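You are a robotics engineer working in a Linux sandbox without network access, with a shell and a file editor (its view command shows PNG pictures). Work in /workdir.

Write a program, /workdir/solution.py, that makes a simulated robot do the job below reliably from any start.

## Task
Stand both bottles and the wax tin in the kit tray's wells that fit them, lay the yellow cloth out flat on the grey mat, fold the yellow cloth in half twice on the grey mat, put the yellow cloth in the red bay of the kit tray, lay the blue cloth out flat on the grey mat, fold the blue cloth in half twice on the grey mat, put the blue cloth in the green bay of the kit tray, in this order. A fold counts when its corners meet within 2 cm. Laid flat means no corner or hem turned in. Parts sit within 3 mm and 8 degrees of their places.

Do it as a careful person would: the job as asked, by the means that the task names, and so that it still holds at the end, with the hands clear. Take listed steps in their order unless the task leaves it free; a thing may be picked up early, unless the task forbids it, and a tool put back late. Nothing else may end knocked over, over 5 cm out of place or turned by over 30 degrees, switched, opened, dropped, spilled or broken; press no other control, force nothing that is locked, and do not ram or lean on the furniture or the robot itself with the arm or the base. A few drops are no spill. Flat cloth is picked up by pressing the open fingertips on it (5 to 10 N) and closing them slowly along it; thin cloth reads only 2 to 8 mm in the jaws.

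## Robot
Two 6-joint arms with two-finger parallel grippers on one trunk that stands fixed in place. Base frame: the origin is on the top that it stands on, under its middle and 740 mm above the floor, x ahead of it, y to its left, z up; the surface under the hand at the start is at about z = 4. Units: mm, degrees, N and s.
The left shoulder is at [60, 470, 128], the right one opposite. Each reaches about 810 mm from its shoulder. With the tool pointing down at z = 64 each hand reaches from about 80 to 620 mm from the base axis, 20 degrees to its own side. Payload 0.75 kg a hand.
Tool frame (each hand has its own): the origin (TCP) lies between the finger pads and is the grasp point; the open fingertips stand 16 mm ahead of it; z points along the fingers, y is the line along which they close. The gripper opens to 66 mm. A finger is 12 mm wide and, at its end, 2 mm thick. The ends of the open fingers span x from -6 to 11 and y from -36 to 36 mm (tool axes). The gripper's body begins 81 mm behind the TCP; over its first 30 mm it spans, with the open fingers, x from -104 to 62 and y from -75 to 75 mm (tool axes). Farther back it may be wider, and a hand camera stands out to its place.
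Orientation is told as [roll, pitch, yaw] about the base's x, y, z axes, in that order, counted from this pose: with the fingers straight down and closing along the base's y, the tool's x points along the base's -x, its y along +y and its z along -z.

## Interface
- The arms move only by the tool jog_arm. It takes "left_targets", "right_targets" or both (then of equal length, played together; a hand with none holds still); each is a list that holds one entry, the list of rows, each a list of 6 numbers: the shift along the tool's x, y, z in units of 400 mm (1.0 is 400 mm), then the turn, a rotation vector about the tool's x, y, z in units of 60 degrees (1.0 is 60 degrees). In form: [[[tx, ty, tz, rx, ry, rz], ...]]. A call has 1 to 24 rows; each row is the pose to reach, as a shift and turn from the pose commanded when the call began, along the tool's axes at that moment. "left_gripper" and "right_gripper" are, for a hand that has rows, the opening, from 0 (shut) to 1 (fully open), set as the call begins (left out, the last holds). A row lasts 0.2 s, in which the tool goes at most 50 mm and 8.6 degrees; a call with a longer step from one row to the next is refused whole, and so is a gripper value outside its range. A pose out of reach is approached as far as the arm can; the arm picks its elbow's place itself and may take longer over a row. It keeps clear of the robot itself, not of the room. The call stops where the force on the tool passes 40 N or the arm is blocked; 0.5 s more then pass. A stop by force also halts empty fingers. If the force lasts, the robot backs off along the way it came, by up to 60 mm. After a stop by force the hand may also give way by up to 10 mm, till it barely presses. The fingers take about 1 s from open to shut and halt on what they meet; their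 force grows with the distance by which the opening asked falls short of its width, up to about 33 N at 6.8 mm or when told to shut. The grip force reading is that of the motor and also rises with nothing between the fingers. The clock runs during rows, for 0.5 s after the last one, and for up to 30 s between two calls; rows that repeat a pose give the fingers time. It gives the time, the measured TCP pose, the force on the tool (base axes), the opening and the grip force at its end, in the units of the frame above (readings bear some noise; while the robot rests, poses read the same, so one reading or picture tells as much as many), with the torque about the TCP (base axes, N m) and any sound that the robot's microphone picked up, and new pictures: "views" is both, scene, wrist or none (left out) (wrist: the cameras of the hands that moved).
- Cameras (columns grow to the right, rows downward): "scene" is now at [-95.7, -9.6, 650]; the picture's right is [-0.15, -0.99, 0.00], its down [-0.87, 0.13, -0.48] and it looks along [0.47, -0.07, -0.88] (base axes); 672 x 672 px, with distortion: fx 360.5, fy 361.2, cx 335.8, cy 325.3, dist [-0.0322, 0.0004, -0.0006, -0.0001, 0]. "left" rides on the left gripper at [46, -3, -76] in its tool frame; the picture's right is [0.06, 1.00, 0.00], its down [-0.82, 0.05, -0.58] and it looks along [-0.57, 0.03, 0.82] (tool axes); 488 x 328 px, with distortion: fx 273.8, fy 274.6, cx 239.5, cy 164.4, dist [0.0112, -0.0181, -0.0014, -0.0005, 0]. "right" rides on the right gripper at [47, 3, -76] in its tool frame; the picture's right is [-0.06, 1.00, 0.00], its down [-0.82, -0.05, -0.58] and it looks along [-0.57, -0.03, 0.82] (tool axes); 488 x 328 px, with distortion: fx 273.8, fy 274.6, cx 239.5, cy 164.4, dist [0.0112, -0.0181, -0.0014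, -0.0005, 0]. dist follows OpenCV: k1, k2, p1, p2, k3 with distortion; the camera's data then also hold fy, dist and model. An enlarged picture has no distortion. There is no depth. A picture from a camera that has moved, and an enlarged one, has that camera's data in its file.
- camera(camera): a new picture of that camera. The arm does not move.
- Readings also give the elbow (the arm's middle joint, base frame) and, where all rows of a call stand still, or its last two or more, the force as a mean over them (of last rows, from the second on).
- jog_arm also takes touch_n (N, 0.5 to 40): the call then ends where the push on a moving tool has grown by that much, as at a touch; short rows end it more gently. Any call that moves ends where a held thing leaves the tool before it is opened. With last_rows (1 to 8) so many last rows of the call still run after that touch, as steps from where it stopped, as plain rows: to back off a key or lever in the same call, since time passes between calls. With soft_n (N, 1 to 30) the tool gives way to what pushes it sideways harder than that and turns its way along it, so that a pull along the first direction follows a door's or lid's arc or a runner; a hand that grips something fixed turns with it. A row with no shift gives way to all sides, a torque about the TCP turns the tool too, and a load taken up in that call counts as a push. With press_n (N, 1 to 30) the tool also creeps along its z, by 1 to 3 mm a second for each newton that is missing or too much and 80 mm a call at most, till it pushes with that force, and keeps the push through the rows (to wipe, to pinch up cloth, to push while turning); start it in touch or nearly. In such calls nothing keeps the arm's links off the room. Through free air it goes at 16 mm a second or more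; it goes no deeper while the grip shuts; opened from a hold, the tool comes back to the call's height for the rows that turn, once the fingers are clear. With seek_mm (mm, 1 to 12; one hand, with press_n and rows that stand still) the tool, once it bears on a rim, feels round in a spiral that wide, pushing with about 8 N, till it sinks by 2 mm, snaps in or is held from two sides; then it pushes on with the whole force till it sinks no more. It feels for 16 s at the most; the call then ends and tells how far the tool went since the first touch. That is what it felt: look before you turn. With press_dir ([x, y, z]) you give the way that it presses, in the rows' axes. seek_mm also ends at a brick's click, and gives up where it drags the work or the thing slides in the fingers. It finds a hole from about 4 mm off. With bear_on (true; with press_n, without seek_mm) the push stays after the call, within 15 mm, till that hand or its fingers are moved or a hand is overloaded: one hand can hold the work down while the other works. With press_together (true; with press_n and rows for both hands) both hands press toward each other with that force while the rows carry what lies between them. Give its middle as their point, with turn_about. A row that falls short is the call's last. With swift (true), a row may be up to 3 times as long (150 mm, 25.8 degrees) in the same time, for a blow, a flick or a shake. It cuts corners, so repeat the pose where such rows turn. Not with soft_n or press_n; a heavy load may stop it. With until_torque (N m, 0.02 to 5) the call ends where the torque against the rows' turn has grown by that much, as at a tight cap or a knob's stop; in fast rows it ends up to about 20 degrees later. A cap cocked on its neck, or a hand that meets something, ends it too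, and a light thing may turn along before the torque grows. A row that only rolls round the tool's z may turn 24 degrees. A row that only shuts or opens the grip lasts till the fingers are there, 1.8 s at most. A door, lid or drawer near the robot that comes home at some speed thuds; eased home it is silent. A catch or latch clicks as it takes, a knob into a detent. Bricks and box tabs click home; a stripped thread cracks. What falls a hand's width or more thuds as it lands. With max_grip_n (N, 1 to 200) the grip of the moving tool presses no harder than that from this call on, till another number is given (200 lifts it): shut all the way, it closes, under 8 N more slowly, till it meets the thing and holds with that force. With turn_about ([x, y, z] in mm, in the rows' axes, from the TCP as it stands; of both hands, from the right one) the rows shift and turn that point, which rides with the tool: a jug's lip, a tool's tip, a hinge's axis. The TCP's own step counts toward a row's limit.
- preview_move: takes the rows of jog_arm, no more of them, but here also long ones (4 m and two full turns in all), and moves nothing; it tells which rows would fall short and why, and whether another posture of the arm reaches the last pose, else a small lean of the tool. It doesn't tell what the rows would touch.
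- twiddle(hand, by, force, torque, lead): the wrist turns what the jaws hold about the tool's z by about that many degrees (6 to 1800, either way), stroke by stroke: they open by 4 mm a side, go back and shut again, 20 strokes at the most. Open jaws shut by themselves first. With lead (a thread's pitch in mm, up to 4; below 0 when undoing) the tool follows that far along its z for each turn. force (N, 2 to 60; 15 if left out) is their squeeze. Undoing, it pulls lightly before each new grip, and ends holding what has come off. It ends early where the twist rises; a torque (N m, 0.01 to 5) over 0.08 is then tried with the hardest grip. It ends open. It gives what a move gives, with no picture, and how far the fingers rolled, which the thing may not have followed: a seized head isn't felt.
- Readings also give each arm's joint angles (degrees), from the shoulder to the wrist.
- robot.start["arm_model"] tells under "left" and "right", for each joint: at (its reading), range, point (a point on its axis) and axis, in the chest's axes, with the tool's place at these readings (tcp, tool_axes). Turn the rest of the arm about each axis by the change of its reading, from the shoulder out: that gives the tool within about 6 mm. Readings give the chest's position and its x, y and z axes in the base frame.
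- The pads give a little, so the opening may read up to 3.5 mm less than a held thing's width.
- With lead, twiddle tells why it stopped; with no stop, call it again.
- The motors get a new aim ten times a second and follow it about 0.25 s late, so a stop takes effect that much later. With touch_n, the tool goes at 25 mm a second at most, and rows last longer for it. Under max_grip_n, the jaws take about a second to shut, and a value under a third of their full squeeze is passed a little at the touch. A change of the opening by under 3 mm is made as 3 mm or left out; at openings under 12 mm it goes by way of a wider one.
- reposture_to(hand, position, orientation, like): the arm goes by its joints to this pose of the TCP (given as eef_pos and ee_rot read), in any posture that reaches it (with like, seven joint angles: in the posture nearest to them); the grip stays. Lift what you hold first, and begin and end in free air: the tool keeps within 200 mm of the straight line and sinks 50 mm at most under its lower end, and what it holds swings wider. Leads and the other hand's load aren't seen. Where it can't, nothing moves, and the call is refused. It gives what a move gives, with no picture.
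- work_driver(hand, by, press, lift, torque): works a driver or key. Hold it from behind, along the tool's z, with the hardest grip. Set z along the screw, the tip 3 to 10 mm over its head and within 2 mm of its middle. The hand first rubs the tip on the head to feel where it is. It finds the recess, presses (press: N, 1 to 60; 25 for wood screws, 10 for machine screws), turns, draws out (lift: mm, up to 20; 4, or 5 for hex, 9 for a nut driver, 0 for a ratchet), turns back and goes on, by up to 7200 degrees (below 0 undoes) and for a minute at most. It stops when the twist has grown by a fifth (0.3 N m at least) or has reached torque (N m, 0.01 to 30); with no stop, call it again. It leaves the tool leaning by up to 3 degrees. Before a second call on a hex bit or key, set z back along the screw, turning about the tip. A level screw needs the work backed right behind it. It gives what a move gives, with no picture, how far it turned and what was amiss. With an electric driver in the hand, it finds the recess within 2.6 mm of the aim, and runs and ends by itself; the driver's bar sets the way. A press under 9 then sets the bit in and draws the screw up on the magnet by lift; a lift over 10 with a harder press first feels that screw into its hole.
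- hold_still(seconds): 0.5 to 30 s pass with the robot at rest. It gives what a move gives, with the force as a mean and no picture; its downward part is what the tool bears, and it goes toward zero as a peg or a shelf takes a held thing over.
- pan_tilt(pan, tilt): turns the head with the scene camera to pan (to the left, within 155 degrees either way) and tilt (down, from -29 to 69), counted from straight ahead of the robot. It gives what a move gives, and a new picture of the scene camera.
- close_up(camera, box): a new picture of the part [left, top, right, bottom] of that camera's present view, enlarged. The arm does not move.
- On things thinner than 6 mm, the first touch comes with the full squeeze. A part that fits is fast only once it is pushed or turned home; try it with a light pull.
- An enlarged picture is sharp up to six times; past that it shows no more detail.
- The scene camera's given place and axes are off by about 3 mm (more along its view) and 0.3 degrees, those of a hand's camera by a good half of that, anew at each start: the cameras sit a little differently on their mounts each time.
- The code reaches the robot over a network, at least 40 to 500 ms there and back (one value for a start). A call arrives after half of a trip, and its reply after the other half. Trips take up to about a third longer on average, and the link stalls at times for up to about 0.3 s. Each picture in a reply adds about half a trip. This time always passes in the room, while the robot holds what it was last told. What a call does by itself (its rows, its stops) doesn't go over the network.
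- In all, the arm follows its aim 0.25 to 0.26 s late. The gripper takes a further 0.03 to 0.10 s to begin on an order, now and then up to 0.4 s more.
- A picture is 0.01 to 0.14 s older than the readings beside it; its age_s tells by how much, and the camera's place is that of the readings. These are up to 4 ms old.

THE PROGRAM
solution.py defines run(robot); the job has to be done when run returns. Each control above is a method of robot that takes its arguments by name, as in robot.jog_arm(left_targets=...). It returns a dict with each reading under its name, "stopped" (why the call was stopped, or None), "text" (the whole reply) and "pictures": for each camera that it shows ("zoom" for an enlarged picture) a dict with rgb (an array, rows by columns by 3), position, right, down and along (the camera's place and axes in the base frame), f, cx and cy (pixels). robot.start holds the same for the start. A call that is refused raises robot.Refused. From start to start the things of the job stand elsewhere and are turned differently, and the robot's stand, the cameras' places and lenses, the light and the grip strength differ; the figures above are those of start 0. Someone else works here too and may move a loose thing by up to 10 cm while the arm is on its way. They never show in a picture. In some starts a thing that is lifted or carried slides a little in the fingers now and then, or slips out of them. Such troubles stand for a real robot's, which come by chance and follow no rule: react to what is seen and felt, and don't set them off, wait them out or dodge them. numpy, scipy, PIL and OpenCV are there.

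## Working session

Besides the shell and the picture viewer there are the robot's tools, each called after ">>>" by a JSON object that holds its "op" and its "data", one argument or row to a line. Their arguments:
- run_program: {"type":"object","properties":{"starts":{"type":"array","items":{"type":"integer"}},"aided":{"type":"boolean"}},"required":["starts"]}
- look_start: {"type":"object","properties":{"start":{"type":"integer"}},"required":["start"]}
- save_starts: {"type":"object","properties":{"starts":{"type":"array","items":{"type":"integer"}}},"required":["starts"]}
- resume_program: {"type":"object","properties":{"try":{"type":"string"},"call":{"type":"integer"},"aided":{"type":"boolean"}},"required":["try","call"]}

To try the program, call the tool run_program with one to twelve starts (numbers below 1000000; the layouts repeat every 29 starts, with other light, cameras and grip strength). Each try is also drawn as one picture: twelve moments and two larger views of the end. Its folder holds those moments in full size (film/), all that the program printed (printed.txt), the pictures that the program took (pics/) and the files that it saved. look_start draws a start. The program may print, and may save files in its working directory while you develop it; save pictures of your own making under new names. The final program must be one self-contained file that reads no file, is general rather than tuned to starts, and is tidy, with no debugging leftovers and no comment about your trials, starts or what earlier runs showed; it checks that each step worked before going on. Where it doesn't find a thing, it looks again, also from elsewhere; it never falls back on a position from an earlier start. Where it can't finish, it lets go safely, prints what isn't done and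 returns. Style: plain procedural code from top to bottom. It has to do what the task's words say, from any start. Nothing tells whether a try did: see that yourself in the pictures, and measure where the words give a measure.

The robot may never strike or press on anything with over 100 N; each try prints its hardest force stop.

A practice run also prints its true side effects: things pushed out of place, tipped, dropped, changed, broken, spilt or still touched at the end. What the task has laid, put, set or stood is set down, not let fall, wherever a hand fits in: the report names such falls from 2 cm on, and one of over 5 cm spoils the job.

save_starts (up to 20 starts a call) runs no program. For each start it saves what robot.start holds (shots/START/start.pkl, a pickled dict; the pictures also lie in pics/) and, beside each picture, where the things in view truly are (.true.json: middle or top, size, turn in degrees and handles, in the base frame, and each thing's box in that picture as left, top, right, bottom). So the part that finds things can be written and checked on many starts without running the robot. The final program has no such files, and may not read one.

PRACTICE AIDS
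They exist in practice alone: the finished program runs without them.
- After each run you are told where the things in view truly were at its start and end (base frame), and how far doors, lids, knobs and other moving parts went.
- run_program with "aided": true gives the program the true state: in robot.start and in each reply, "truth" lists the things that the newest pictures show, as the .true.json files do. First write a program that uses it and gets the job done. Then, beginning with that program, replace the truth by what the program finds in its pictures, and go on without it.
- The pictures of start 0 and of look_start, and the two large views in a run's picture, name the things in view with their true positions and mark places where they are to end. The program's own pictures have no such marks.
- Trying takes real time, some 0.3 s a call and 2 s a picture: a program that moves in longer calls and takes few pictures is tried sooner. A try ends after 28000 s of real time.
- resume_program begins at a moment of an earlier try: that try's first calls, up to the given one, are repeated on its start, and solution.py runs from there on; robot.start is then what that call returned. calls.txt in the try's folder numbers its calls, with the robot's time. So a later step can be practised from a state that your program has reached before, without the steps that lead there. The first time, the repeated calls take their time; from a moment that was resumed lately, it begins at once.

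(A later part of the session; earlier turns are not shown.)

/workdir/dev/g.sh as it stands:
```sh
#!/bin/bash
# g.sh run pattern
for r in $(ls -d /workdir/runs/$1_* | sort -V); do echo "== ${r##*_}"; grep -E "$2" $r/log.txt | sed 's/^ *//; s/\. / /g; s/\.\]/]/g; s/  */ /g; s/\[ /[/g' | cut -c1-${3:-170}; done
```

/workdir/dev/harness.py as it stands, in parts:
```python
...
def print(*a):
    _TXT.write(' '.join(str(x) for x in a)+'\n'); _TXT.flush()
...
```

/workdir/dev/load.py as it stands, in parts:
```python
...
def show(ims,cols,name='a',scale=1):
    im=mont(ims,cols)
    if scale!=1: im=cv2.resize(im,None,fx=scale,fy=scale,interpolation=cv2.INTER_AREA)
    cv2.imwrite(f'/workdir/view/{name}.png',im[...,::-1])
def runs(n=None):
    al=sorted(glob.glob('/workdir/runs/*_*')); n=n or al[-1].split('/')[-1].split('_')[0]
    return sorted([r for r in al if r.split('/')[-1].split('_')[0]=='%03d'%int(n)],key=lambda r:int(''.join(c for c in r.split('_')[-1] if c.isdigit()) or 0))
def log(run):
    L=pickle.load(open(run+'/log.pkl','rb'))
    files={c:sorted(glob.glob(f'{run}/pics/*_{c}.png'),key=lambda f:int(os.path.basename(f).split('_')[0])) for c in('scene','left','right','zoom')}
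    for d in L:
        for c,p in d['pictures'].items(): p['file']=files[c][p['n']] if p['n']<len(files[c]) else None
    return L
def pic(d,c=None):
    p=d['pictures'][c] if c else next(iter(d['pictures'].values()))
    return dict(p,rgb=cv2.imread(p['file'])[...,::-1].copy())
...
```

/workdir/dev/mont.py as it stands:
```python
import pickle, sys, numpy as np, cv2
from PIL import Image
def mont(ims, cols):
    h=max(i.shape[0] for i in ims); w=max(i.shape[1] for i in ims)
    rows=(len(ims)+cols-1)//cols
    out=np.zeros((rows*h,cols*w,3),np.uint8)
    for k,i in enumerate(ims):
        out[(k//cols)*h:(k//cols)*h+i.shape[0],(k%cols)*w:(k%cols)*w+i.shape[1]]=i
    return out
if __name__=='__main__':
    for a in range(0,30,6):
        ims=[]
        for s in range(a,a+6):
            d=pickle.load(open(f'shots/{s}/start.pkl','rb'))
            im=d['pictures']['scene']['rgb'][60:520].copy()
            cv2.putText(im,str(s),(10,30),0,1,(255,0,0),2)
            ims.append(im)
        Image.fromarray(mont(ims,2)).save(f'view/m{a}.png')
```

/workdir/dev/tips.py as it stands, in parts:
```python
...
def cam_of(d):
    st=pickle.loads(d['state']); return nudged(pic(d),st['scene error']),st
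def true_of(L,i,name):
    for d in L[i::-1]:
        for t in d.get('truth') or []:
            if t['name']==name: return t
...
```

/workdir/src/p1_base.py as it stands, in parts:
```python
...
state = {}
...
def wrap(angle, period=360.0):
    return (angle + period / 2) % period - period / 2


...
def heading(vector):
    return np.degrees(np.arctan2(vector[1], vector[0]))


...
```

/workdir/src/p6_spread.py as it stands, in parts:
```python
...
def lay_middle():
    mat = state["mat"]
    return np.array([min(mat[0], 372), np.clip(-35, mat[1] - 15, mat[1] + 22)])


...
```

View /workdir/view/a.png

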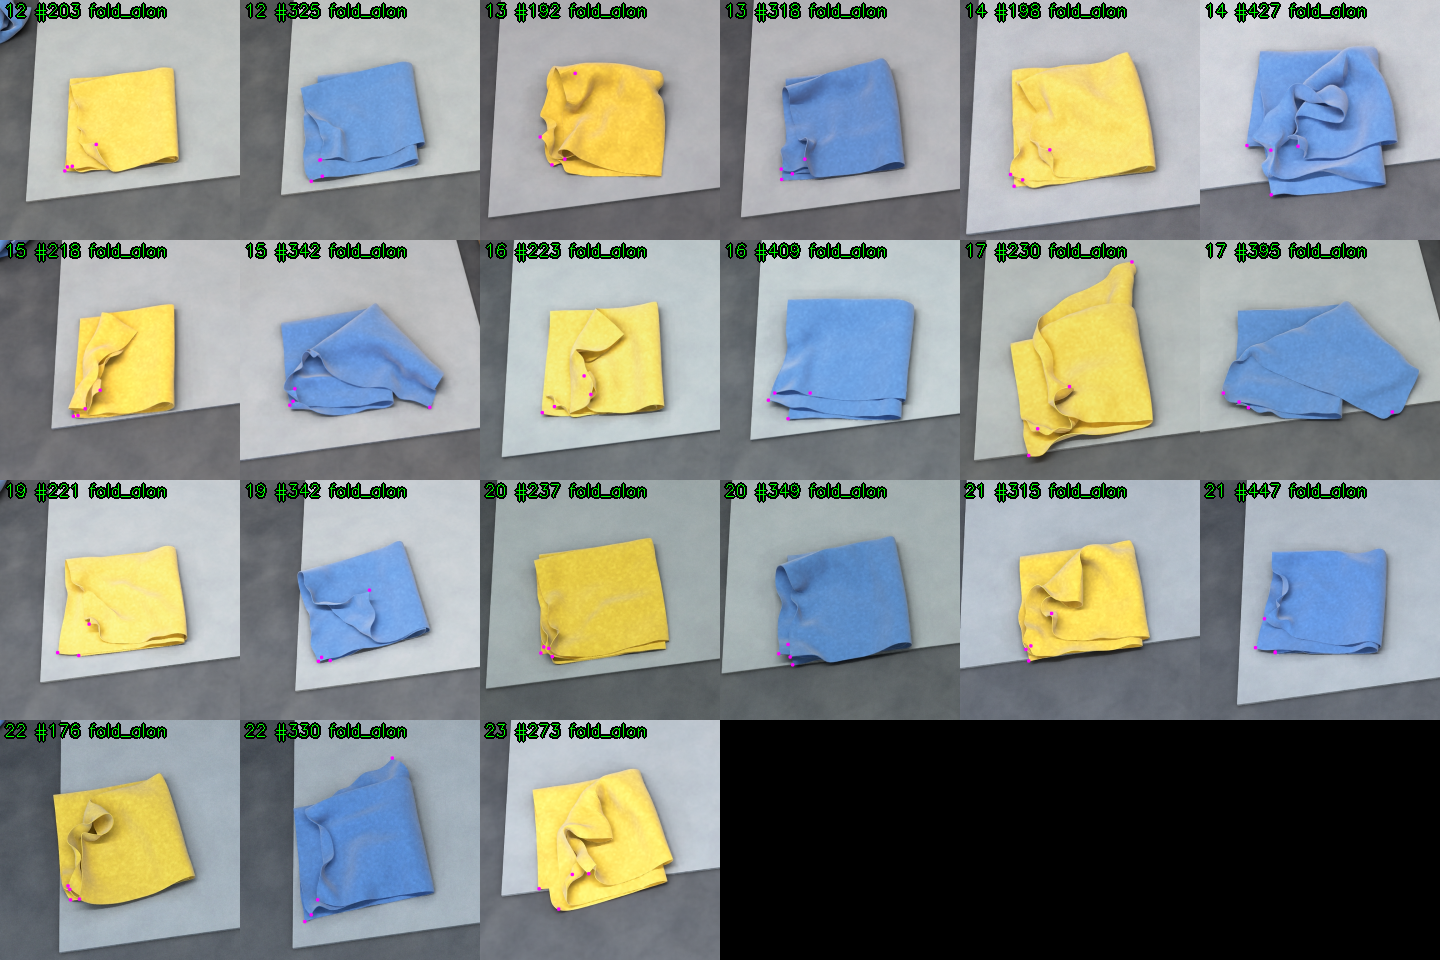

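```bash
cd /workdir; cat > /tmp/tr.py <<'E'
import sys; sys.path.insert(0,'/workdir/dev')
from load import *
import collections
for r in runs(sys.argv[1]):
    L=log(r); last=None; li=0; T=collections.Counter(); t0=0
    for i,d in enumerate(L):
        st=[x for x in d['stack'] if x not in('run','do_cloth','spread')]; T[st[0] if st else '']+=d.get('time',t0)-t0; t0=d.get('time',t0)
        for t in d.get('truth') or []:
            if t['name']=='kit tray':
                p=np.array(t.get('centre',t.get('top')))[:2]
                if last is not None and np.linalg.norm(p-last)>3: print(r[-7:],'tray moved',p-last,'between',li,i,sorted({x['stack'][2] if len(x['stack'])>2 else '' for x in L[li:i]}))
                last=p; li=i
    print(r[-7:],round(t0),{k:round(v) for k,v in T.items() if v>5})
E
python3 /tmp/tr.py 020; dev/g.sh 020 STOP 260 | grep -v '^==' | head -30
```

```text
start12 623 {'setup': 68, 'stand_items': 102, 'see_cloth': 56, 'hang_and_trail': 68, 'stretch_and_lay': 169, 'fold_across': 48, 'fold_along': 49, 'stow': 48, 'iron': 12}
start13 tray moved [-17. -95.] between 328 329 ['scene_zoom']
start13 tray moved [-2. -5.] between 329 330 ['move']
start13 tray moved [-1. -3.] between 330 331 ['set_down']
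start13 tray moved [ -1. -15.] between 331 332 ['set_down']
start13 544 {'setup': 64, 'stand_items': 87, 'see_cloth': 46, 'hang_and_trail': 60, 'stretch_and_lay': 111, 'iron': 21, 'fold_across': 64, 'fold_along': 44, 'stow': 42}
start14 872 {'setup': 70, 'stand_items': 100, 'see_cloth': 74, 'hang_and_trail': 72, 'stretch_and_lay': 318, 'fold_across': 67, 'fold_along': 49, 'stow': 54, 'iron': 12, 'pull_by': 52}
start15 tray moved [-2. -5.] between 91 92 ['insert_item']
start15 605 {'setup': 64, 'stand_items': 89, 'see_cloth': 53, 'hang_and_trail': 78, 'stretch_and_lay': 156, 'iron': 22, 'fold_across': 53, 'fold_along': 43, 'stow': 43}
start16 tray moved [ -15. -107.] between 419 420 ['scene_zoom']
start16 tray moved [ -1. -10.] between 421 422 ['set_down']
start16 tray moved [ -4. -13.] between 422 423 ['set_down']
start16 tray moved [-2. -3.] between 423 424 ['set_down']
start16 717 {'setup': 65, 'stand_items': 94, 'see_cloth': 84, 'stretch_and_lay': 161, 'iron': 89, 'pull_by': 46, 'fold_across': 44, 'fold_along': 41, 'stow': 44, 'hang_and_trail': 46}
start17 804 {'setup': 73, 'stand_items': 112, 'see_cloth': 70, 'hang_and_trail': 77, 'stretch_and_lay': 183, 'iron': 61, 'fold_across': 97, 'fold_along': 49, 'stow': 52, 'park': 5, 'pull_by': 26}
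start18 361 {'setup': 74, 'stand_items': 126, 'see_cloth': 12, 'hang_and_trail': 54, 'stretch_and_lay': 95}
start19 699 {'setup': 74, 'stand_items': 118, 'see_cloth': 52, 'hang_and_trail': 72, 'stretch_and_lay': 141, 'iron': 68, 'fold_across': 59, 'fold_along': 57, 'stow': 54}
start20 785 {'setup': 80, 'stand_items': 117, 'see_cloth': 51, 'hang_and_trail': 84, 'stretch_and_lay': 260, 'iron': 14, 'fold_across': 62, 'fold_along': 56, 'stow': 56, 'park': 5}
start21 tray moved [ -9. -52.] between 457 458 ['scene_zoom']
start21 774 {'setup': 62, 'stand_items': 96, 'see_cloth': 66, 'stretch_and_lay': 338, 'iron': 38, 'fold_across': 54, 'fold_along': 45, 'stow': 41, 'hang_and_trail': 29}
start22 615 {'setup': 68, 'stand_items': 112, 'see_cloth': 49, 'stretch_and_lay': 120, 'fold_across': 94, 'fold_along': 45, 'stow': 53, 'hang_and_trail': 36, 'iron': 34}
start23 858 {'setup': 65, 'stand_items': 155, 'see_cloth': 70, 'stretch_and_lay': 408, 'iron': 28, 'pull_by': 22, 'fold_across': 30, 'fold_along': 20, 'stow': 22, 'hang_and_trail': 37}
#166 do_cloth>fold_across>through>move t=273.1 w=7 right:22 left:7 |l n23 [445.7 58.9 43.9 -65.7 14 -14.9] F[0.5, -1.0, 0.2] g0.0/0.0 |r n23 [434.5 -164.9 52.1 77.4 16.5 13.4] F[1.0, 1.3, 0.8] g0.3/26.0 STOP stopped in row 6 (left hand): the held thing left th
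#248 spread>stretch_and_lay>through>move t=459.4 w=8 |l n24 [234.8 48.7 173.2 -46.4 7.8 -19.9] F[3.0, -10.3, -2.8] g1.9/20.7 |r n24 [197.9 15 17.1 10.9 22.1 41.7] F[0.2, -1.7, -0.1] g1.7/20.3 STOP stopped in row 11 (right hand): the force on the tool passed it
#249 stretch_and_lay>set_down>descend>move t=462.6 w=9 |l n24 [325.8 51.3 118.1 -45.8 12.4 -20.5] F[5.5, -8.7, -2.6] g1.9/21.2 |r n24 [232.7 -1 21.9 33.2 16.8 36.4] F[0.8, 4.5, 0.6] g1.5/21.3 STOP stopped in row 12 (right hand): the arm was blocked (hand on so
#291 spread>stretch_and_lay>through>move t=561.3 w=5 |l n24 [261.2 -104.3 49.1 -41.1 11.1 -24.7] F[-2.4, 4.0, -0.8] g0.0/16.8 |r n24 [454.7 -141.6 56.2 41.2 18.4 15.5] F[0.3, -0.1, 0.3] g1.9/20.8 STOP stopped in row 5 (left hand): the held thing left the tool;
#276 spread>stretch_and_lay>through>move t=539.2 w=5 |l n17 [366.2 199.4 95 -29.7 9.7 -8.6] F[0.7, 0.1, -0.3] g1.9/33.2 |r n17 [246.1 56.2 87.3 98 4 11.3] F[0.5, 2.0, 0.5] g0.0/0.2 STOP stopped in row 4 (right hand): the held thing left the tool; the commanded
#155 pinch_pair>pinch>press>stay t=277.9 w=3 |l n2 [169.8 239 18.4 -82.9 0.8 -24.1] F[-0.8, 2.8, 1.2] g26.9/0.0 |r n2 [245.3 96 24.9 156.6 -21 12.5] F[-1.7, -4.1, 0.2] g39.8/0.1 STOP stopped in row 1 (left hand): the force on the tool passed its limit at 53 N 
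#161 pinch_pair>pinch>press>stay t=286.9 w=3 |l n2 [164.7 239.2 19 -82.4 1 -24.3] F[-1.0, 2.1, 2.6] g26.9/0.1 |r n2 [248.3 93.3 24.4 156.5 -22 10.8] F[-5.6, -9.9, -1.2] g47.9/0.0 STOP stopped in row 1 (left hand): the force on the tool passed its limit at 57 N
#141 spread>stretch_and_lay>through>move t=220.3 w=8 |l n24 [274.8 38.6 22.8 55.3 20.1 -36.7] F[3.4, -7.7, -0.3] g2.1/30.0 |r n24 [381.7 -40.3 24.3 78.6 4.9 33.2] F[7.3, 8.0, -1.4] g1.7/29.8 STOP stopped in row 4 (left hand): the force on the tool passed its l
#163 spread>stretch_and_lay>through>move t=255.9 w=5 |l n16 [467.6 102.9 89.6 -0.8 8.6 -7.9] F[-4.1, 4.1, -2.4] g0.4/0.2 |r n16 [461.7 -61.2 92.5 -18.3 8.7 8.9] F[-3.3, -3.1, -0.9] g2.5/29.9 STOP stopped in row 4 (left hand): the held thing left the tool; the 
```

```bash
cd /workdir; grep -E '^#(32[3-9]|33[0-2]) ' runs/020_start13/log.txt | cut -c1-200; grep -E '^#(24[6-9]) ' runs/020_start14/log.txt | cut -c1-330; python3 - <<'E'
import sys; sys.path.insert(0,'/workdir/dev')
from load import *
ims=[]
for s,i in ((13,329),(16,420),(21,458)):
    L=log(f'/workdir/runs/020_start{s}'); ims.append(cv2.resize(pic(L[i],'zoom')['rgb'],(440,440)))
show(ims,3)
E
```

```text
#323 stow>scoop>descend>move  t=527.5 w=3 |r n2 [328.3   5.1  21.8   2.4   0.2   1.8] F[3.0, 5.4, 9.4] g35.5/0.0
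#324 stow>scoop>press>stay  t=528.7 w=3 |r n3 [328.5   5.3  21.7   2.4   0.2   1.9] F[3.0, 4.7, 11.9] g35.4/0.1
#325 do_cloth>stow>scoop  t=529.9 w=5 |r n3 [331.7  23.   22.3   2.2  -0.    1.9] F[-9.0, -17.4, 12.9] g2.3/26.5
#326 do_cloth>stow>scoop>stay  t=530.7 w=3 |r n1 [331.7  23.1  22.4   2.2  -0.    1.9] F[-7.9, -15.9, 12.0] g2.3/26.5
#327 do_cloth>stow>move  t=534.1 w=10 |r n14 [ 491.3 -150.5   43.5    0.4   -1.2   -1.1] F[-6.2, -4.8, -3.3] g2.3/26.5
#328 do_cloth>stow>scene_zoom close_up t=None w=1 zoom:30
#329 do_cloth>stow>move  t=536.8 w=12 |r n10 [ 495.6 -304.8   41.     0.8    0.6  -14. ] F[1.5, 3.4, 5.3] g2.3/25.7
#330 stow>set_down>descend>move  t=537.6 w=4 |r n1 [ 495.3 -309.7   40.4    0.7    0.4  -15. ] F[-3.6, 1.2, 7.7] g2.3/26.2
#331 stow>set_down>descend>move  t=538.7 w=5 |r n2 [ 497.  -311.9   38.2    0.6    0.4  -15. ] F[-0.9, 5.8, 18.7] g2.3/25.7
#332 do_cloth>stow>set_down>stay  t=540.1 w=5 |r n2 [ 499.5 -316.8   34.4    0.4    0.5  -15.4] F[0.3, 5.0, 12.2] g30.2/0.2
#246 spread>stretch_and_lay>pull_taut>stay  t=452.4 w=12 |l n14 [344.3  95.5  70.6 -89.5  19.3 -45.1] F[4.6, -9.6, -6.0] g1.9/21.5
#247 spread>stretch_and_lay>through>move  t=456.2 w=11 |l n15 [145.6  53.8 276.6 -45.7   4.  -21.4] F[-7.4, 9.3, -29.1] g1.9/20.7 |r n15 [108.5  -5.7 114.   12.5  16.2  45.4] F[6.9, 2.5, 14.3] g1.7/21.3
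#248 spread>stretch_and_lay>through>move  t=459.4 w=8 |l n24 [234.8  48.7 173.2 -46.4   7.8 -19.9] F[3.0, -10.3, -2.8] g1.9/20.7 |r n24 [197.9  15.   17.1  10.9  22.1  41.7] F[0.2, -1.7, -0.1] g1.7/20.3 STOP stopped in row 11 (right hand): the force on the tool passed its limit at 40 N (the readin
#249 stretch_and_lay>set_down>descend>move  t=462.6 w=9 |l n24 [325.8  51.3 118.1 -45.8  12.4 -20.5] F[5.5, -8.7, -2.6] g1.9/21.2 |r n24 [232.7  -1.   21.9  33.2  16.8  36.4] F[0.8, 4.5, 0.6] g1.5/21.3 STOP stopped in row 12 (right hand): the arm was blocked (hand on something outside); the commaTraceback (most recent call last):
  File "<stdin>", line 5, in <module>
  File "/workdir/dev/load.py", line 20, in pic
    p=d['pictures'][c] if c else next(iter(d['pictures'].values()))
      ~~~~~~~~~~~~~^^^
KeyError: 'zoom'
```

View /workdir/view/a.png

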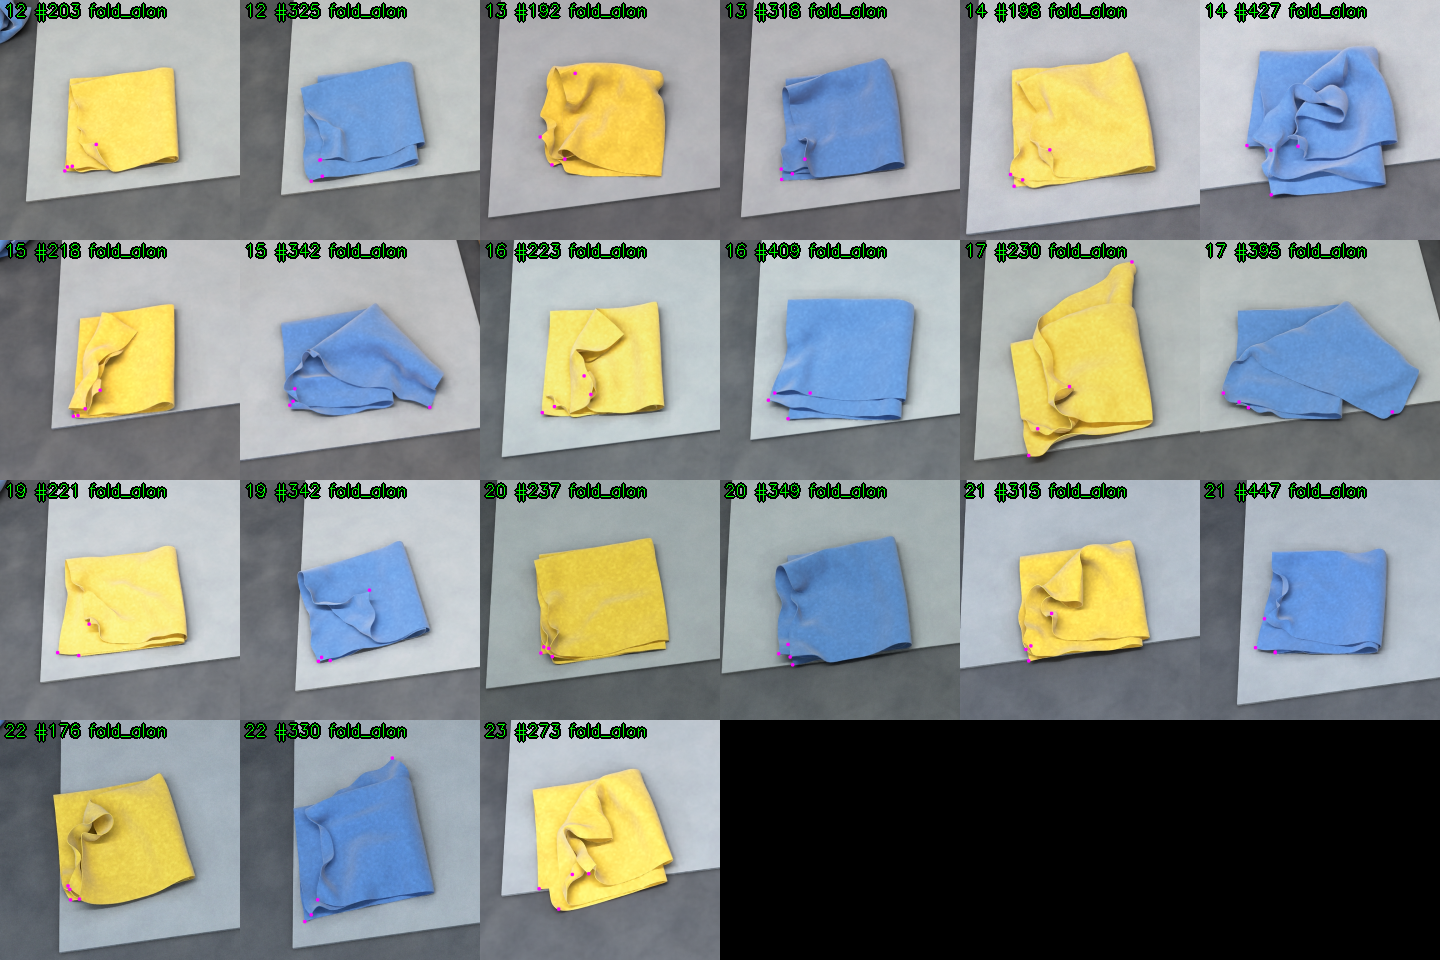

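```bash
cd /workdir; cat > /tmp/lay.py <<'E'
import sys; sys.path.insert(0,'/workdir/dev')
from tips import *
for r in runs(sys.argv[1]):
    L=log(r); on=False; txt=open(r+'/log.txt').read().split('\n')
    for i,d in enumerate(L):
        if 'stretch_and_lay' in d['stack']: on=True
        if on and 'zoom' in d['pictures'] and 'see_cloth' in d['stack']:
            on=False; cam,st=cam_of(d); state.update(st); t=true_of(L,i,st['colour']+' cloth')
            k=[j for j,l in enumerate(txt) if l.startswith(f'#{i} ')][0]
            span=[l for l in txt[:k] if 'SPAN' in l][-1].split(); case=[l for l in txt[:k] if 'CASE' in l][-1]
            if t['lies_open']<0.88 or "'pleat': True" in case: continue
            c=np.array(t['own_corners'])+st['shift']; m=c[:,:2].mean(0); e=c[1]-c[0]
            print(r[-2:],i,st['colour'][0],'mat',st['mat'][:2].round(),'taut',span[1],'way',span[3],case.split("'lay': ")[1][:7],'off',(m-lay_middle()).round(),'turn %.0f'%wrap(heading(e),90),t['lies_open'],c[:,2])
E
python3 /tmp/lay.py 020; grep -h -A14 FOLD1 runs/020_start*/log.txt | grep -E 'PINCH' | tr -d ' ' | sed "s/'//g;s/PINCH//;s/left://;s/right://" | tr '\n' ' '
```

```text
12 281 b mat [392. -11.] taut 216 way -1.0 'short' off [1. 1.] turn 2 0.98 [ 5. 16.  8. 12.]
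13 138 y mat [396.  -7.] taut 176 way -1.0 'short' off [16.  3.] turn -8 0.96 [16.  6.  5.  9.]
13 274 b mat [396.  -7.] taut 222 way 1.0 'long', off [7. 6.] turn -3 0.96 [ 9.  8.  5. 11.]
14 163 y mat [395. -13.] taut 217 way 1.0 'long', off [15. 10.] turn 1 0.98 [10.  5.  5. 10.]
15 275 b mat [387.  -6.] taut 193 way 1.0 'short' off [2. 9.] turn -0 0.91 [ 5.  5. 22. 13.]
15 295 b mat [387.  -6.] taut 240 way 1.0 'short' off [  1. -10.] turn -1 0.98 [ 6. 13.  5.  5.]
16 123 y mat [395. -12.] taut 180 way -1.0 'short' off [13.  5.] turn 1 0.94 [ 5.  5. 10. 12.]
16 142 y mat [395. -12.] taut 220 way -1.0 'short' off [ 4. -3.] turn 2 0.99 [15. 18.  5. 12.]
16 314 b mat [395. -12.] taut 199 way 1.0 'long', off [23. 22.] turn -3 0.91 [17. 14. 20. 23.]
17 163 y mat [389. -10.] taut 206 way -1.0 'long', off [-15.  13.] turn 2 0.95 [ 5. 13. 19.  5.]
19 160 y mat [399. -14.] taut 215 way 1.0 'short' off [11.  8.] turn 2 0.98 [16. 18.  5. 14.]
19 283 b mat [399. -14.] taut 197 way 1.0 'long', off [28. 31.] turn 4 0.91 [ 9.  5. 18. 24.]
20 191 y mat [394. -12.] taut 225 way 1.0 'long', off [ 9. -3.] turn 0 0.97 [ 6.  5.  5. 10.]
21 394 b mat [397. -14.] taut 203 way 1.0 'short' off [10.  9.] turn -4 0.96 [22.  5.  5. 10.]
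22 129 y mat [341. -59.] taut 183 way -1.0 'short' off [17. 18.] turn 8 0.94 [ 1.  5. 12. 10.]
22 237 b mat [341. -59.] taut 219 way -1.0 'long', off [-16. -13.] turn -25 0.88 [ 5.  5. 19.  9.]
22 257 b mat [341. -59.] taut 212 way -1.0 'long', off [ 3. -2.] turn -4 0.98 [ 5. 11.  6. 14.]
23 198 y mat [395. -10.] taut 201 way -1.0 'long', off [-10.  24.] turn 12 0.95 [18.  5.  5.  5.]
{0,0}[1.4,1.4] {0,0}[1.6,1.9] {0,0}[1.6,1.6] {0,0}[1.7,1.5] {8,0}[4.2,2.4] {0,0}[1.5,1.7] {8,0}[1.7,1.3] {0,0}[1.9,1.6] {0,0}[1.6,1.6] {0,0}[1.6,1.5] {0,0}[1.6,1.6] {0,0}[1.0,1.4] {0,0}[1.8,1.4] {0,0}[1.7,1.5] {8,0}[1.3,1.5] {0,0}[2.2,1.7] 
```

```bash
cd /workdir; cat src/p2_sight.py | sed -n 1,215p; cat dev/sim.py
```

```text
# ---------------------------------------------------------------- cameras

def project(camera, points):
    offset = np.asarray(points, float) - camera["position"]
    depth = np.maximum(offset @ camera["along"], 1.0)
    x, y = offset @ camera["right"] / depth, offset @ camera["down"] / depth
    if "dist" in camera:
        k1, k2, p1, p2, k3 = camera["dist"]
        r = np.minimum(x * x + y * y, 2.5)
        swell = 1 + r * (k1 + r * (k2 + r * k3))
        x, y = (x * swell + 2 * p1 * x * y + p2 * (r + 2 * x * x),
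                y * swell + 2 * p2 * x * y + p1 * (r + 2 * y * y))
    return np.stack([camera["cx"] + camera["f"] * x, camera["cy"] + camera.get("fy", camera["f"]) * y], -1)


def rays(camera, pixels):
    pixels = np.asarray(pixels, float)
    lens = np.array([[camera["f"], 0, camera["cx"]], [0, camera.get("fy", camera["f"]), camera["cy"]], [0, 0, 1]])
    flat = cv2.undistortPoints(pixels.reshape(-1, 1, 2), lens, np.asarray(camera.get("dist", np.zeros(5)), float))
    flat = flat.reshape(pixels.shape)
    return flat[..., :1] * camera["right"] + flat[..., 1:] * camera["down"] + camera["along"]


def on_plane(camera, pixels, z):
    """The points at height z that the pixels show."""
    way = rays(camera, pixels)
    return camera["position"] + way * ((z - camera["position"][2]) / way[..., 2])[..., None]


def sample(image, pixels, method=cv2.INTER_LINEAR):
    pixels = np.clip(pixels, -1e4, 1e4).astype(np.float32)
    return cv2.remap(image, pixels[..., 0], pixels[..., 1], method)


def grid(low, high, z, step):
    """Points of a level rectangle: rows run along x, columns along y."""
    x, y = np.meshgrid(np.arange(low[0], high[0], step), np.arange(low[1], high[1], step), indexing="ij")
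    return np.stack([x, y, np.full(x.shape, float(z))], -1)


def nudged(camera, by):
    """The camera shifted by by[:3] and turned by by[3:]."""
    turn = turn_by(by[3:6])
    return dict(camera, position=camera["position"] + by[:3], **{k: turn @ camera[k] for k in ("right", "down", "along")})


def scene_picture():
    return nudged(state["robot"].camera(camera="scene")["pictures"]["scene"], state["scene error"])


def scene_zoom(points, margin=12):
    """An enlarged scene picture that shows all these points."""
    pixels = project(state["scene"], points).reshape(-1, 2)
    size = min(max(np.ptp(pixels, axis=0).max() + 2 * margin, 112), 660)
    corner = np.clip((pixels.min(0) + pixels.max(0) - size) / 2, 0, 671 - size)
    box = [int(v) for v in np.r_[corner, corner + size]]
    return nudged(state["robot"].close_up(camera="scene", box=box)["pictures"]["zoom"], state["scene error"])


def hand_view(hand, picture):
    """A hand camera's picture, with the joint readings and the camera's nominal place in the tool."""
    place, axes = read_tool(hand)
    mount = dict(picture, position=axes.T @ (picture["position"] - place),
                 **{k: axes.T @ picture[k] for k in ("right", "down", "along")})
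    return {"hand": hand, "joints": read_joints(hand), "mount": mount}


def view_camera(view, errors=None):
    """The true camera of a hand view."""
    errors = state["arm"][view["hand"]]["errors"] if errors is None else errors
    place, axes = true_tool(view["hand"], view["joints"], errors)
    mount = nudged(view["mount"], errors[11:17])
    return dict(mount, position=place + axes @ mount["position"],
                **{k: axes @ mount[k] for k in ("right", "down", "along")})


def wrist_camera(hand):
    """The true camera of the hand's picture in the last reply."""
    return view_camera(hand_view(hand, state["reply"]["pictures"][hand]))


def finger_mask(view):
    """The pixels of a hand view that its open fingers may hide."""
    mount = view["mount"]
    mask = np.zeros(mount["rgb"].shape[:2], np.uint8)
    for side in (-1, 1):
        outline = [[11, 29, 21], [-10, 29, 21], [-24, 33, -40], [-40, 33, -62], [-30, 90, -70], [15, 75, -22]]
        cv2.fillPoly(mask, [project(mount, np.array(outline) * [1, side, 1]).astype(np.int32)], 1)
    return mask


# ---------------------------------------------------------------- colours

GREY, WOOD, RED, GREEN = 1, 2, 3, 4


def balanced(camera):
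    """The picture without its colour cast, and its hue (degrees), saturation and value."""
    image = cv2.GaussianBlur(camera["rgb"].astype(np.float32), (0, 0), 0.6) + 1
    some = image[::4, ::4].reshape(-1, 3)
    top = some.max(1)
    greys = some[(top - some.min(1) < 0.25 * top) & (top > 45) & (top < 245)]
    if len(greys) > 100:
        cast = np.median(greys / greys.mean(1, keepdims=True), 0) / [0.99, 0.99, 1.02]
        image = image / cast.astype(np.float32)
    return image, *cv2.split(cv2.cvtColor(image / 255, cv2.COLOR_RGB2HSV))


def materials(camera):
    image, hue, saturation, value = balanced(camera)
    labels = np.zeros(hue.shape, np.uint8)
    labels[saturation < 0.28] = GREY
    labels[(hue > 15) & (hue < 40) & (saturation > 0.3) & (value > 0.2)] = WOOD
    labels[((hue > 330) | (hue < 5)) & (saturation > 0.3) & (value > 0.15)] = RED
    labels[(hue > 110) & (hue < 175) & (saturation > 0.2) & (value > 0.15)] = GREEN
    return image, labels


def biggest(mask):
    count, labels, stats, _ = cv2.connectedComponentsWithStats(mask.astype(np.uint8))
    return labels == 1 + stats[1:, cv2.CC_STAT_AREA].argmax() if count > 1 else np.zeros(mask.shape, bool)


def opened(mask, size):
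    disc = cv2.getStructuringElement(cv2.MORPH_ELLIPSE, (size, size))
    return cv2.morphologyEx(mask.astype(np.uint8), cv2.MORPH_OPEN, disc) > 0


# ---------------------------------------------------------------- the mat and the tray as landmarks

MAT_SIZE, MAT_TOP = 330.0, 4.0
TRAY_SIZE, TRAY_TOP, TRAY_FLOOR = (360.0, 256.0), 23.0, 5.0
BAY_SIZE = (171.0, 177.0)
BAYS = {RED: (-88.5, 33.5), GREEN: (88.5, 33.5)}
EDGE_CONTRAST = {GREY: (0.33, 0.33, 0.33), WOOD: (1, 0, -1), RED: (0, 1, -0.6), GREEN: (1, -0.8, 0)}


def box_edges(middle, size, top, foot, material, hollow=False):
    """Points round a box or a recess. Each is x, y, the way out of the solid, top, foot and material."""
    corners = np.array([[1, 1], [-1, 1], [-1, -1], [1, -1], [1, 1]]) * np.array(size) / 2 + middle
    points = []
    for a, b in zip(corners[:-1], corners[1:]):
        along, margin = unit(b - a), 18 if hollow else 8
        out = np.array([along[1], -along[0]]) * (-1 if hollow else 1)
        for p in np.linspace(a + margin * along, b - margin * along, int(distance(a, b) / 9)):
            points.append([*p, *out, top, foot, material])
    return np.array(points)


MAT_EDGES = box_edges((0, 0), (MAT_SIZE, MAT_SIZE), MAT_TOP, MAT_TOP - 1, GREY)
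TRAY_EDGES = np.vstack([box_edges((0, 0), TRAY_SIZE, TRAY_TOP, 0, WOOD)]
                       + [box_edges(BAYS[felt], BAY_SIZE, TRAY_TOP, TRAY_FLOOR, felt, True) for felt in BAYS])


def placed(points, spot):
    """Points given in the frame of a thing that lies at spot (x, y, turn)."""
    return np.asarray(points, float) @ turn_z(spot[2])[:2, :2].T + spot[:2]


def landmarks(mat, tray):
    return np.vstack([np.c_[placed(edges[:, :2], spot), placed(edges[:, 2:4], [0, 0, spot[2]]), edges[:, 4:]]
                      for edges, spot in ((MAT_EDGES, mat), (TRAY_EDGES, tray))])


def outline_points(edges, camera):
    """Where the colour changes at each edge point: at the foot if the wall faces the camera, else at the top."""
    facing = ((camera["position"][:2] - edges[:, :2]) * edges[:, 2:4]).sum(1) > 0
    return np.c_[edges[:, :2], np.where(facing, edges[:, 5], edges[:, 4])]


def find_edges(camera, image, labels, edges, width, hidden=None):
    """Look for each edge point within width pixels. Returns those found, their pixels and their normals."""
    points = outline_points(edges, camera)
    out = np.c_[edges[:, 2:4], np.zeros(len(edges))]
    pixels = project(camera, points)
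    along = project(camera, points + np.cross(out, [0, 0, 1])) - pixels
    normals = np.c_[along[:, 1], -along[:, 0]] / (np.linalg.norm(along, axis=1)[:, None] + 1e-9)
    normals *= np.sign((normals * (project(camera, points + out) - pixels)).sum(1))[:, None]
    steps = np.arange(-width - 3, width + 3.01, 0.5)
    probes = pixels[:, None] + steps[None, :, None] * normals[:, None]
    visible = np.ones(labels.shape, np.uint8) if hidden is None else 1 - hidden
    seen = sample(cv2.erode(visible, np.ones((3, 3)), borderValue=0), probes, cv2.INTER_NEAREST) > 0
    colours, kinds = sample(image, probes), sample(labels, probes, cv2.INTER_NEAREST)
    material = edges[:, 6].astype(int)[:, None]
    level = (colours * np.array([EDGE_CONTRAST[m] for m in material[:, 0]])[:, None]).sum(2)
    drop = level[:, 5:-7] - level[:, 7:-5]
    inner, outer = kinds[:, 1:-11], kinds[:, 11:-1]
    fits = np.select([material == GREY, material == WOOD],
                     [(inner == GREY) & (outer == GREY) & (level[:, 1:-11] > 1.3 * level[:, 11:-1]),
                      (inner == WOOD) & (outer <= GREY)], (inner == WOOD) & (outer == material))
    score = np.where(fits & seen[:, :-12] & seen[:, 12:], drop, 0)
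    row, best = np.arange(len(edges)), score.argmax(1).clip(1, score.shape[1] - 2)
    before, peak, after = drop[row, best - 1], drop[row, best], drop[row, best + 1]
    offset = steps[6:-6][best] + 0.25 * (before - after) / np.minimum(before - 2 * peak + after, -1e-6)
    sight = points - camera["position"]
    found = ((score[row, best] > 4) & (peak >= before) & (peak >= after)
             & (sight @ camera["along"] > 0.55 * np.linalg.norm(sight, axis=1)))
    return found, (pixels + normals * offset[:, None])[found], normals[found]


def fit_landmarks(pictures, model, guess, spread, widths):
    """Fit the numbers that model turns into (cameras, edges) so that the edges match the pictures.

    pictures holds (image, labels, hidden) for each camera, spread how far each number may be from its guess.
    Returns the numbers and the count of edge points that agree with them.
    """
    numbers, spread = np.r_[guess, 0.0], np.r_[spread, 0.3]
    for width in widths:
        cameras, edges = model(numbers)
        matches = [find_edges(camera, image, labels, edges, width, hidden)
                   for camera, (image, labels, hidden) in zip(cameras, pictures)]
        scale = max(0.4, width / 8)

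# dry run of planning functions on a logged state
import sys; sys.path.insert(0,'/workdir/dev')
from load import *
exec(open('/workdir/solution.py').read().split('# ======== dev harness')[0])
L=log(runs(19)[int(sys.argv[1])]); i=[i for i,d in enumerate(L) if 'trial' in d['stack']][0]
state.update(pickle.loads(L[i-1]['state'])); state['reply']=[d for d in L[:i] if d['what']=='jog_arm'][-1]
import time
class R:
    rows=0
    def jog_arm(s,**kw):
        r=dict(state['reply'],stopped=None)
        for h in HANDS:
            if h+'_targets' in kw:
                rows=np.array([[0]*6]+kw[h+'_targets'][0]); st=np.linalg.norm(np.diff(rows[:,:3],axis=0),axis=1).max()*400
                rot=Rotation.from_rotvec(rows[:,3:]*60,degrees=True); tu=np.degrees((rot[:-1].inv()*rot[1:]).magnitude()).max()
                assert st<50 and tu<8.6,(st,tu)
                p,a=state['command'][h]; r[h+'_eef_pos']=p+a@rows[-1,:3]*400; r[h+'_ee_rot']=Rotation.from_matrix(a@rot[-1].as_matrix()@FINGERS_DOWN).as_euler('xyz',degrees=True); r[h+'_finger_gap']=1.5
                n=len(rows)-1
        old=state['reply']; state['reply']=r; P={h:where(h) for h in HANDS}; state['reply']=old; s.rows+=n
        s.worst=min(s.worst,clearance(P)); s.bad+=[(h,P[h].round()) for h in HANDS if not reachable(h,P[h],0)]
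        return r
state['robot']=R(); held_state=lambda:0
def square(mid,turn=0):
    c=placed(np.array([[-1,1],[-1,-1],[1,-1],[1,1]])*126.5,np.r_[mid,turn]); o=np.vstack([np.linspace(a,b,253,endpoint=False) for a,b in zip(c,np.roll(c,-1,0))])
    return squared_up({'outline':o,'middle':np.array(mid,float),'area':253.**2})
def attempt(name,f):
    r=state['robot']; r.worst=999; r.bad=[]; r.rows=0; t=time.time(); f(); park(*HANDS); print(name,'clear %.0f'%r.worst,'rows',r.rows,'cpu %.1f'%(time.time()-t),r.bad[:2])
if __name__=='__main__':
  for h in HANDS: resync(h)
  sh=square(lay_middle(),5); T=corner_tips(sh)
  for pleat in (0,1):
    OPTION.update(pleat=pleat,lay='long',depth=34,fold='long')
    for I in ((3,2),(0,1)):
        plan=pair_pinch({'left':T[I[0]],'right':T[I[1]]},sh['middle']); print({k:plan[k] for k in('way','poses','yaws')})
        attempt(('lay',pleat,I),lambda:stretch_and_lay(plan,253))
  attempt('fold',lambda:fold_across(sh))
  for way in(1,-1): attempt('pull',lambda:pull_by(sh,way,75))
```

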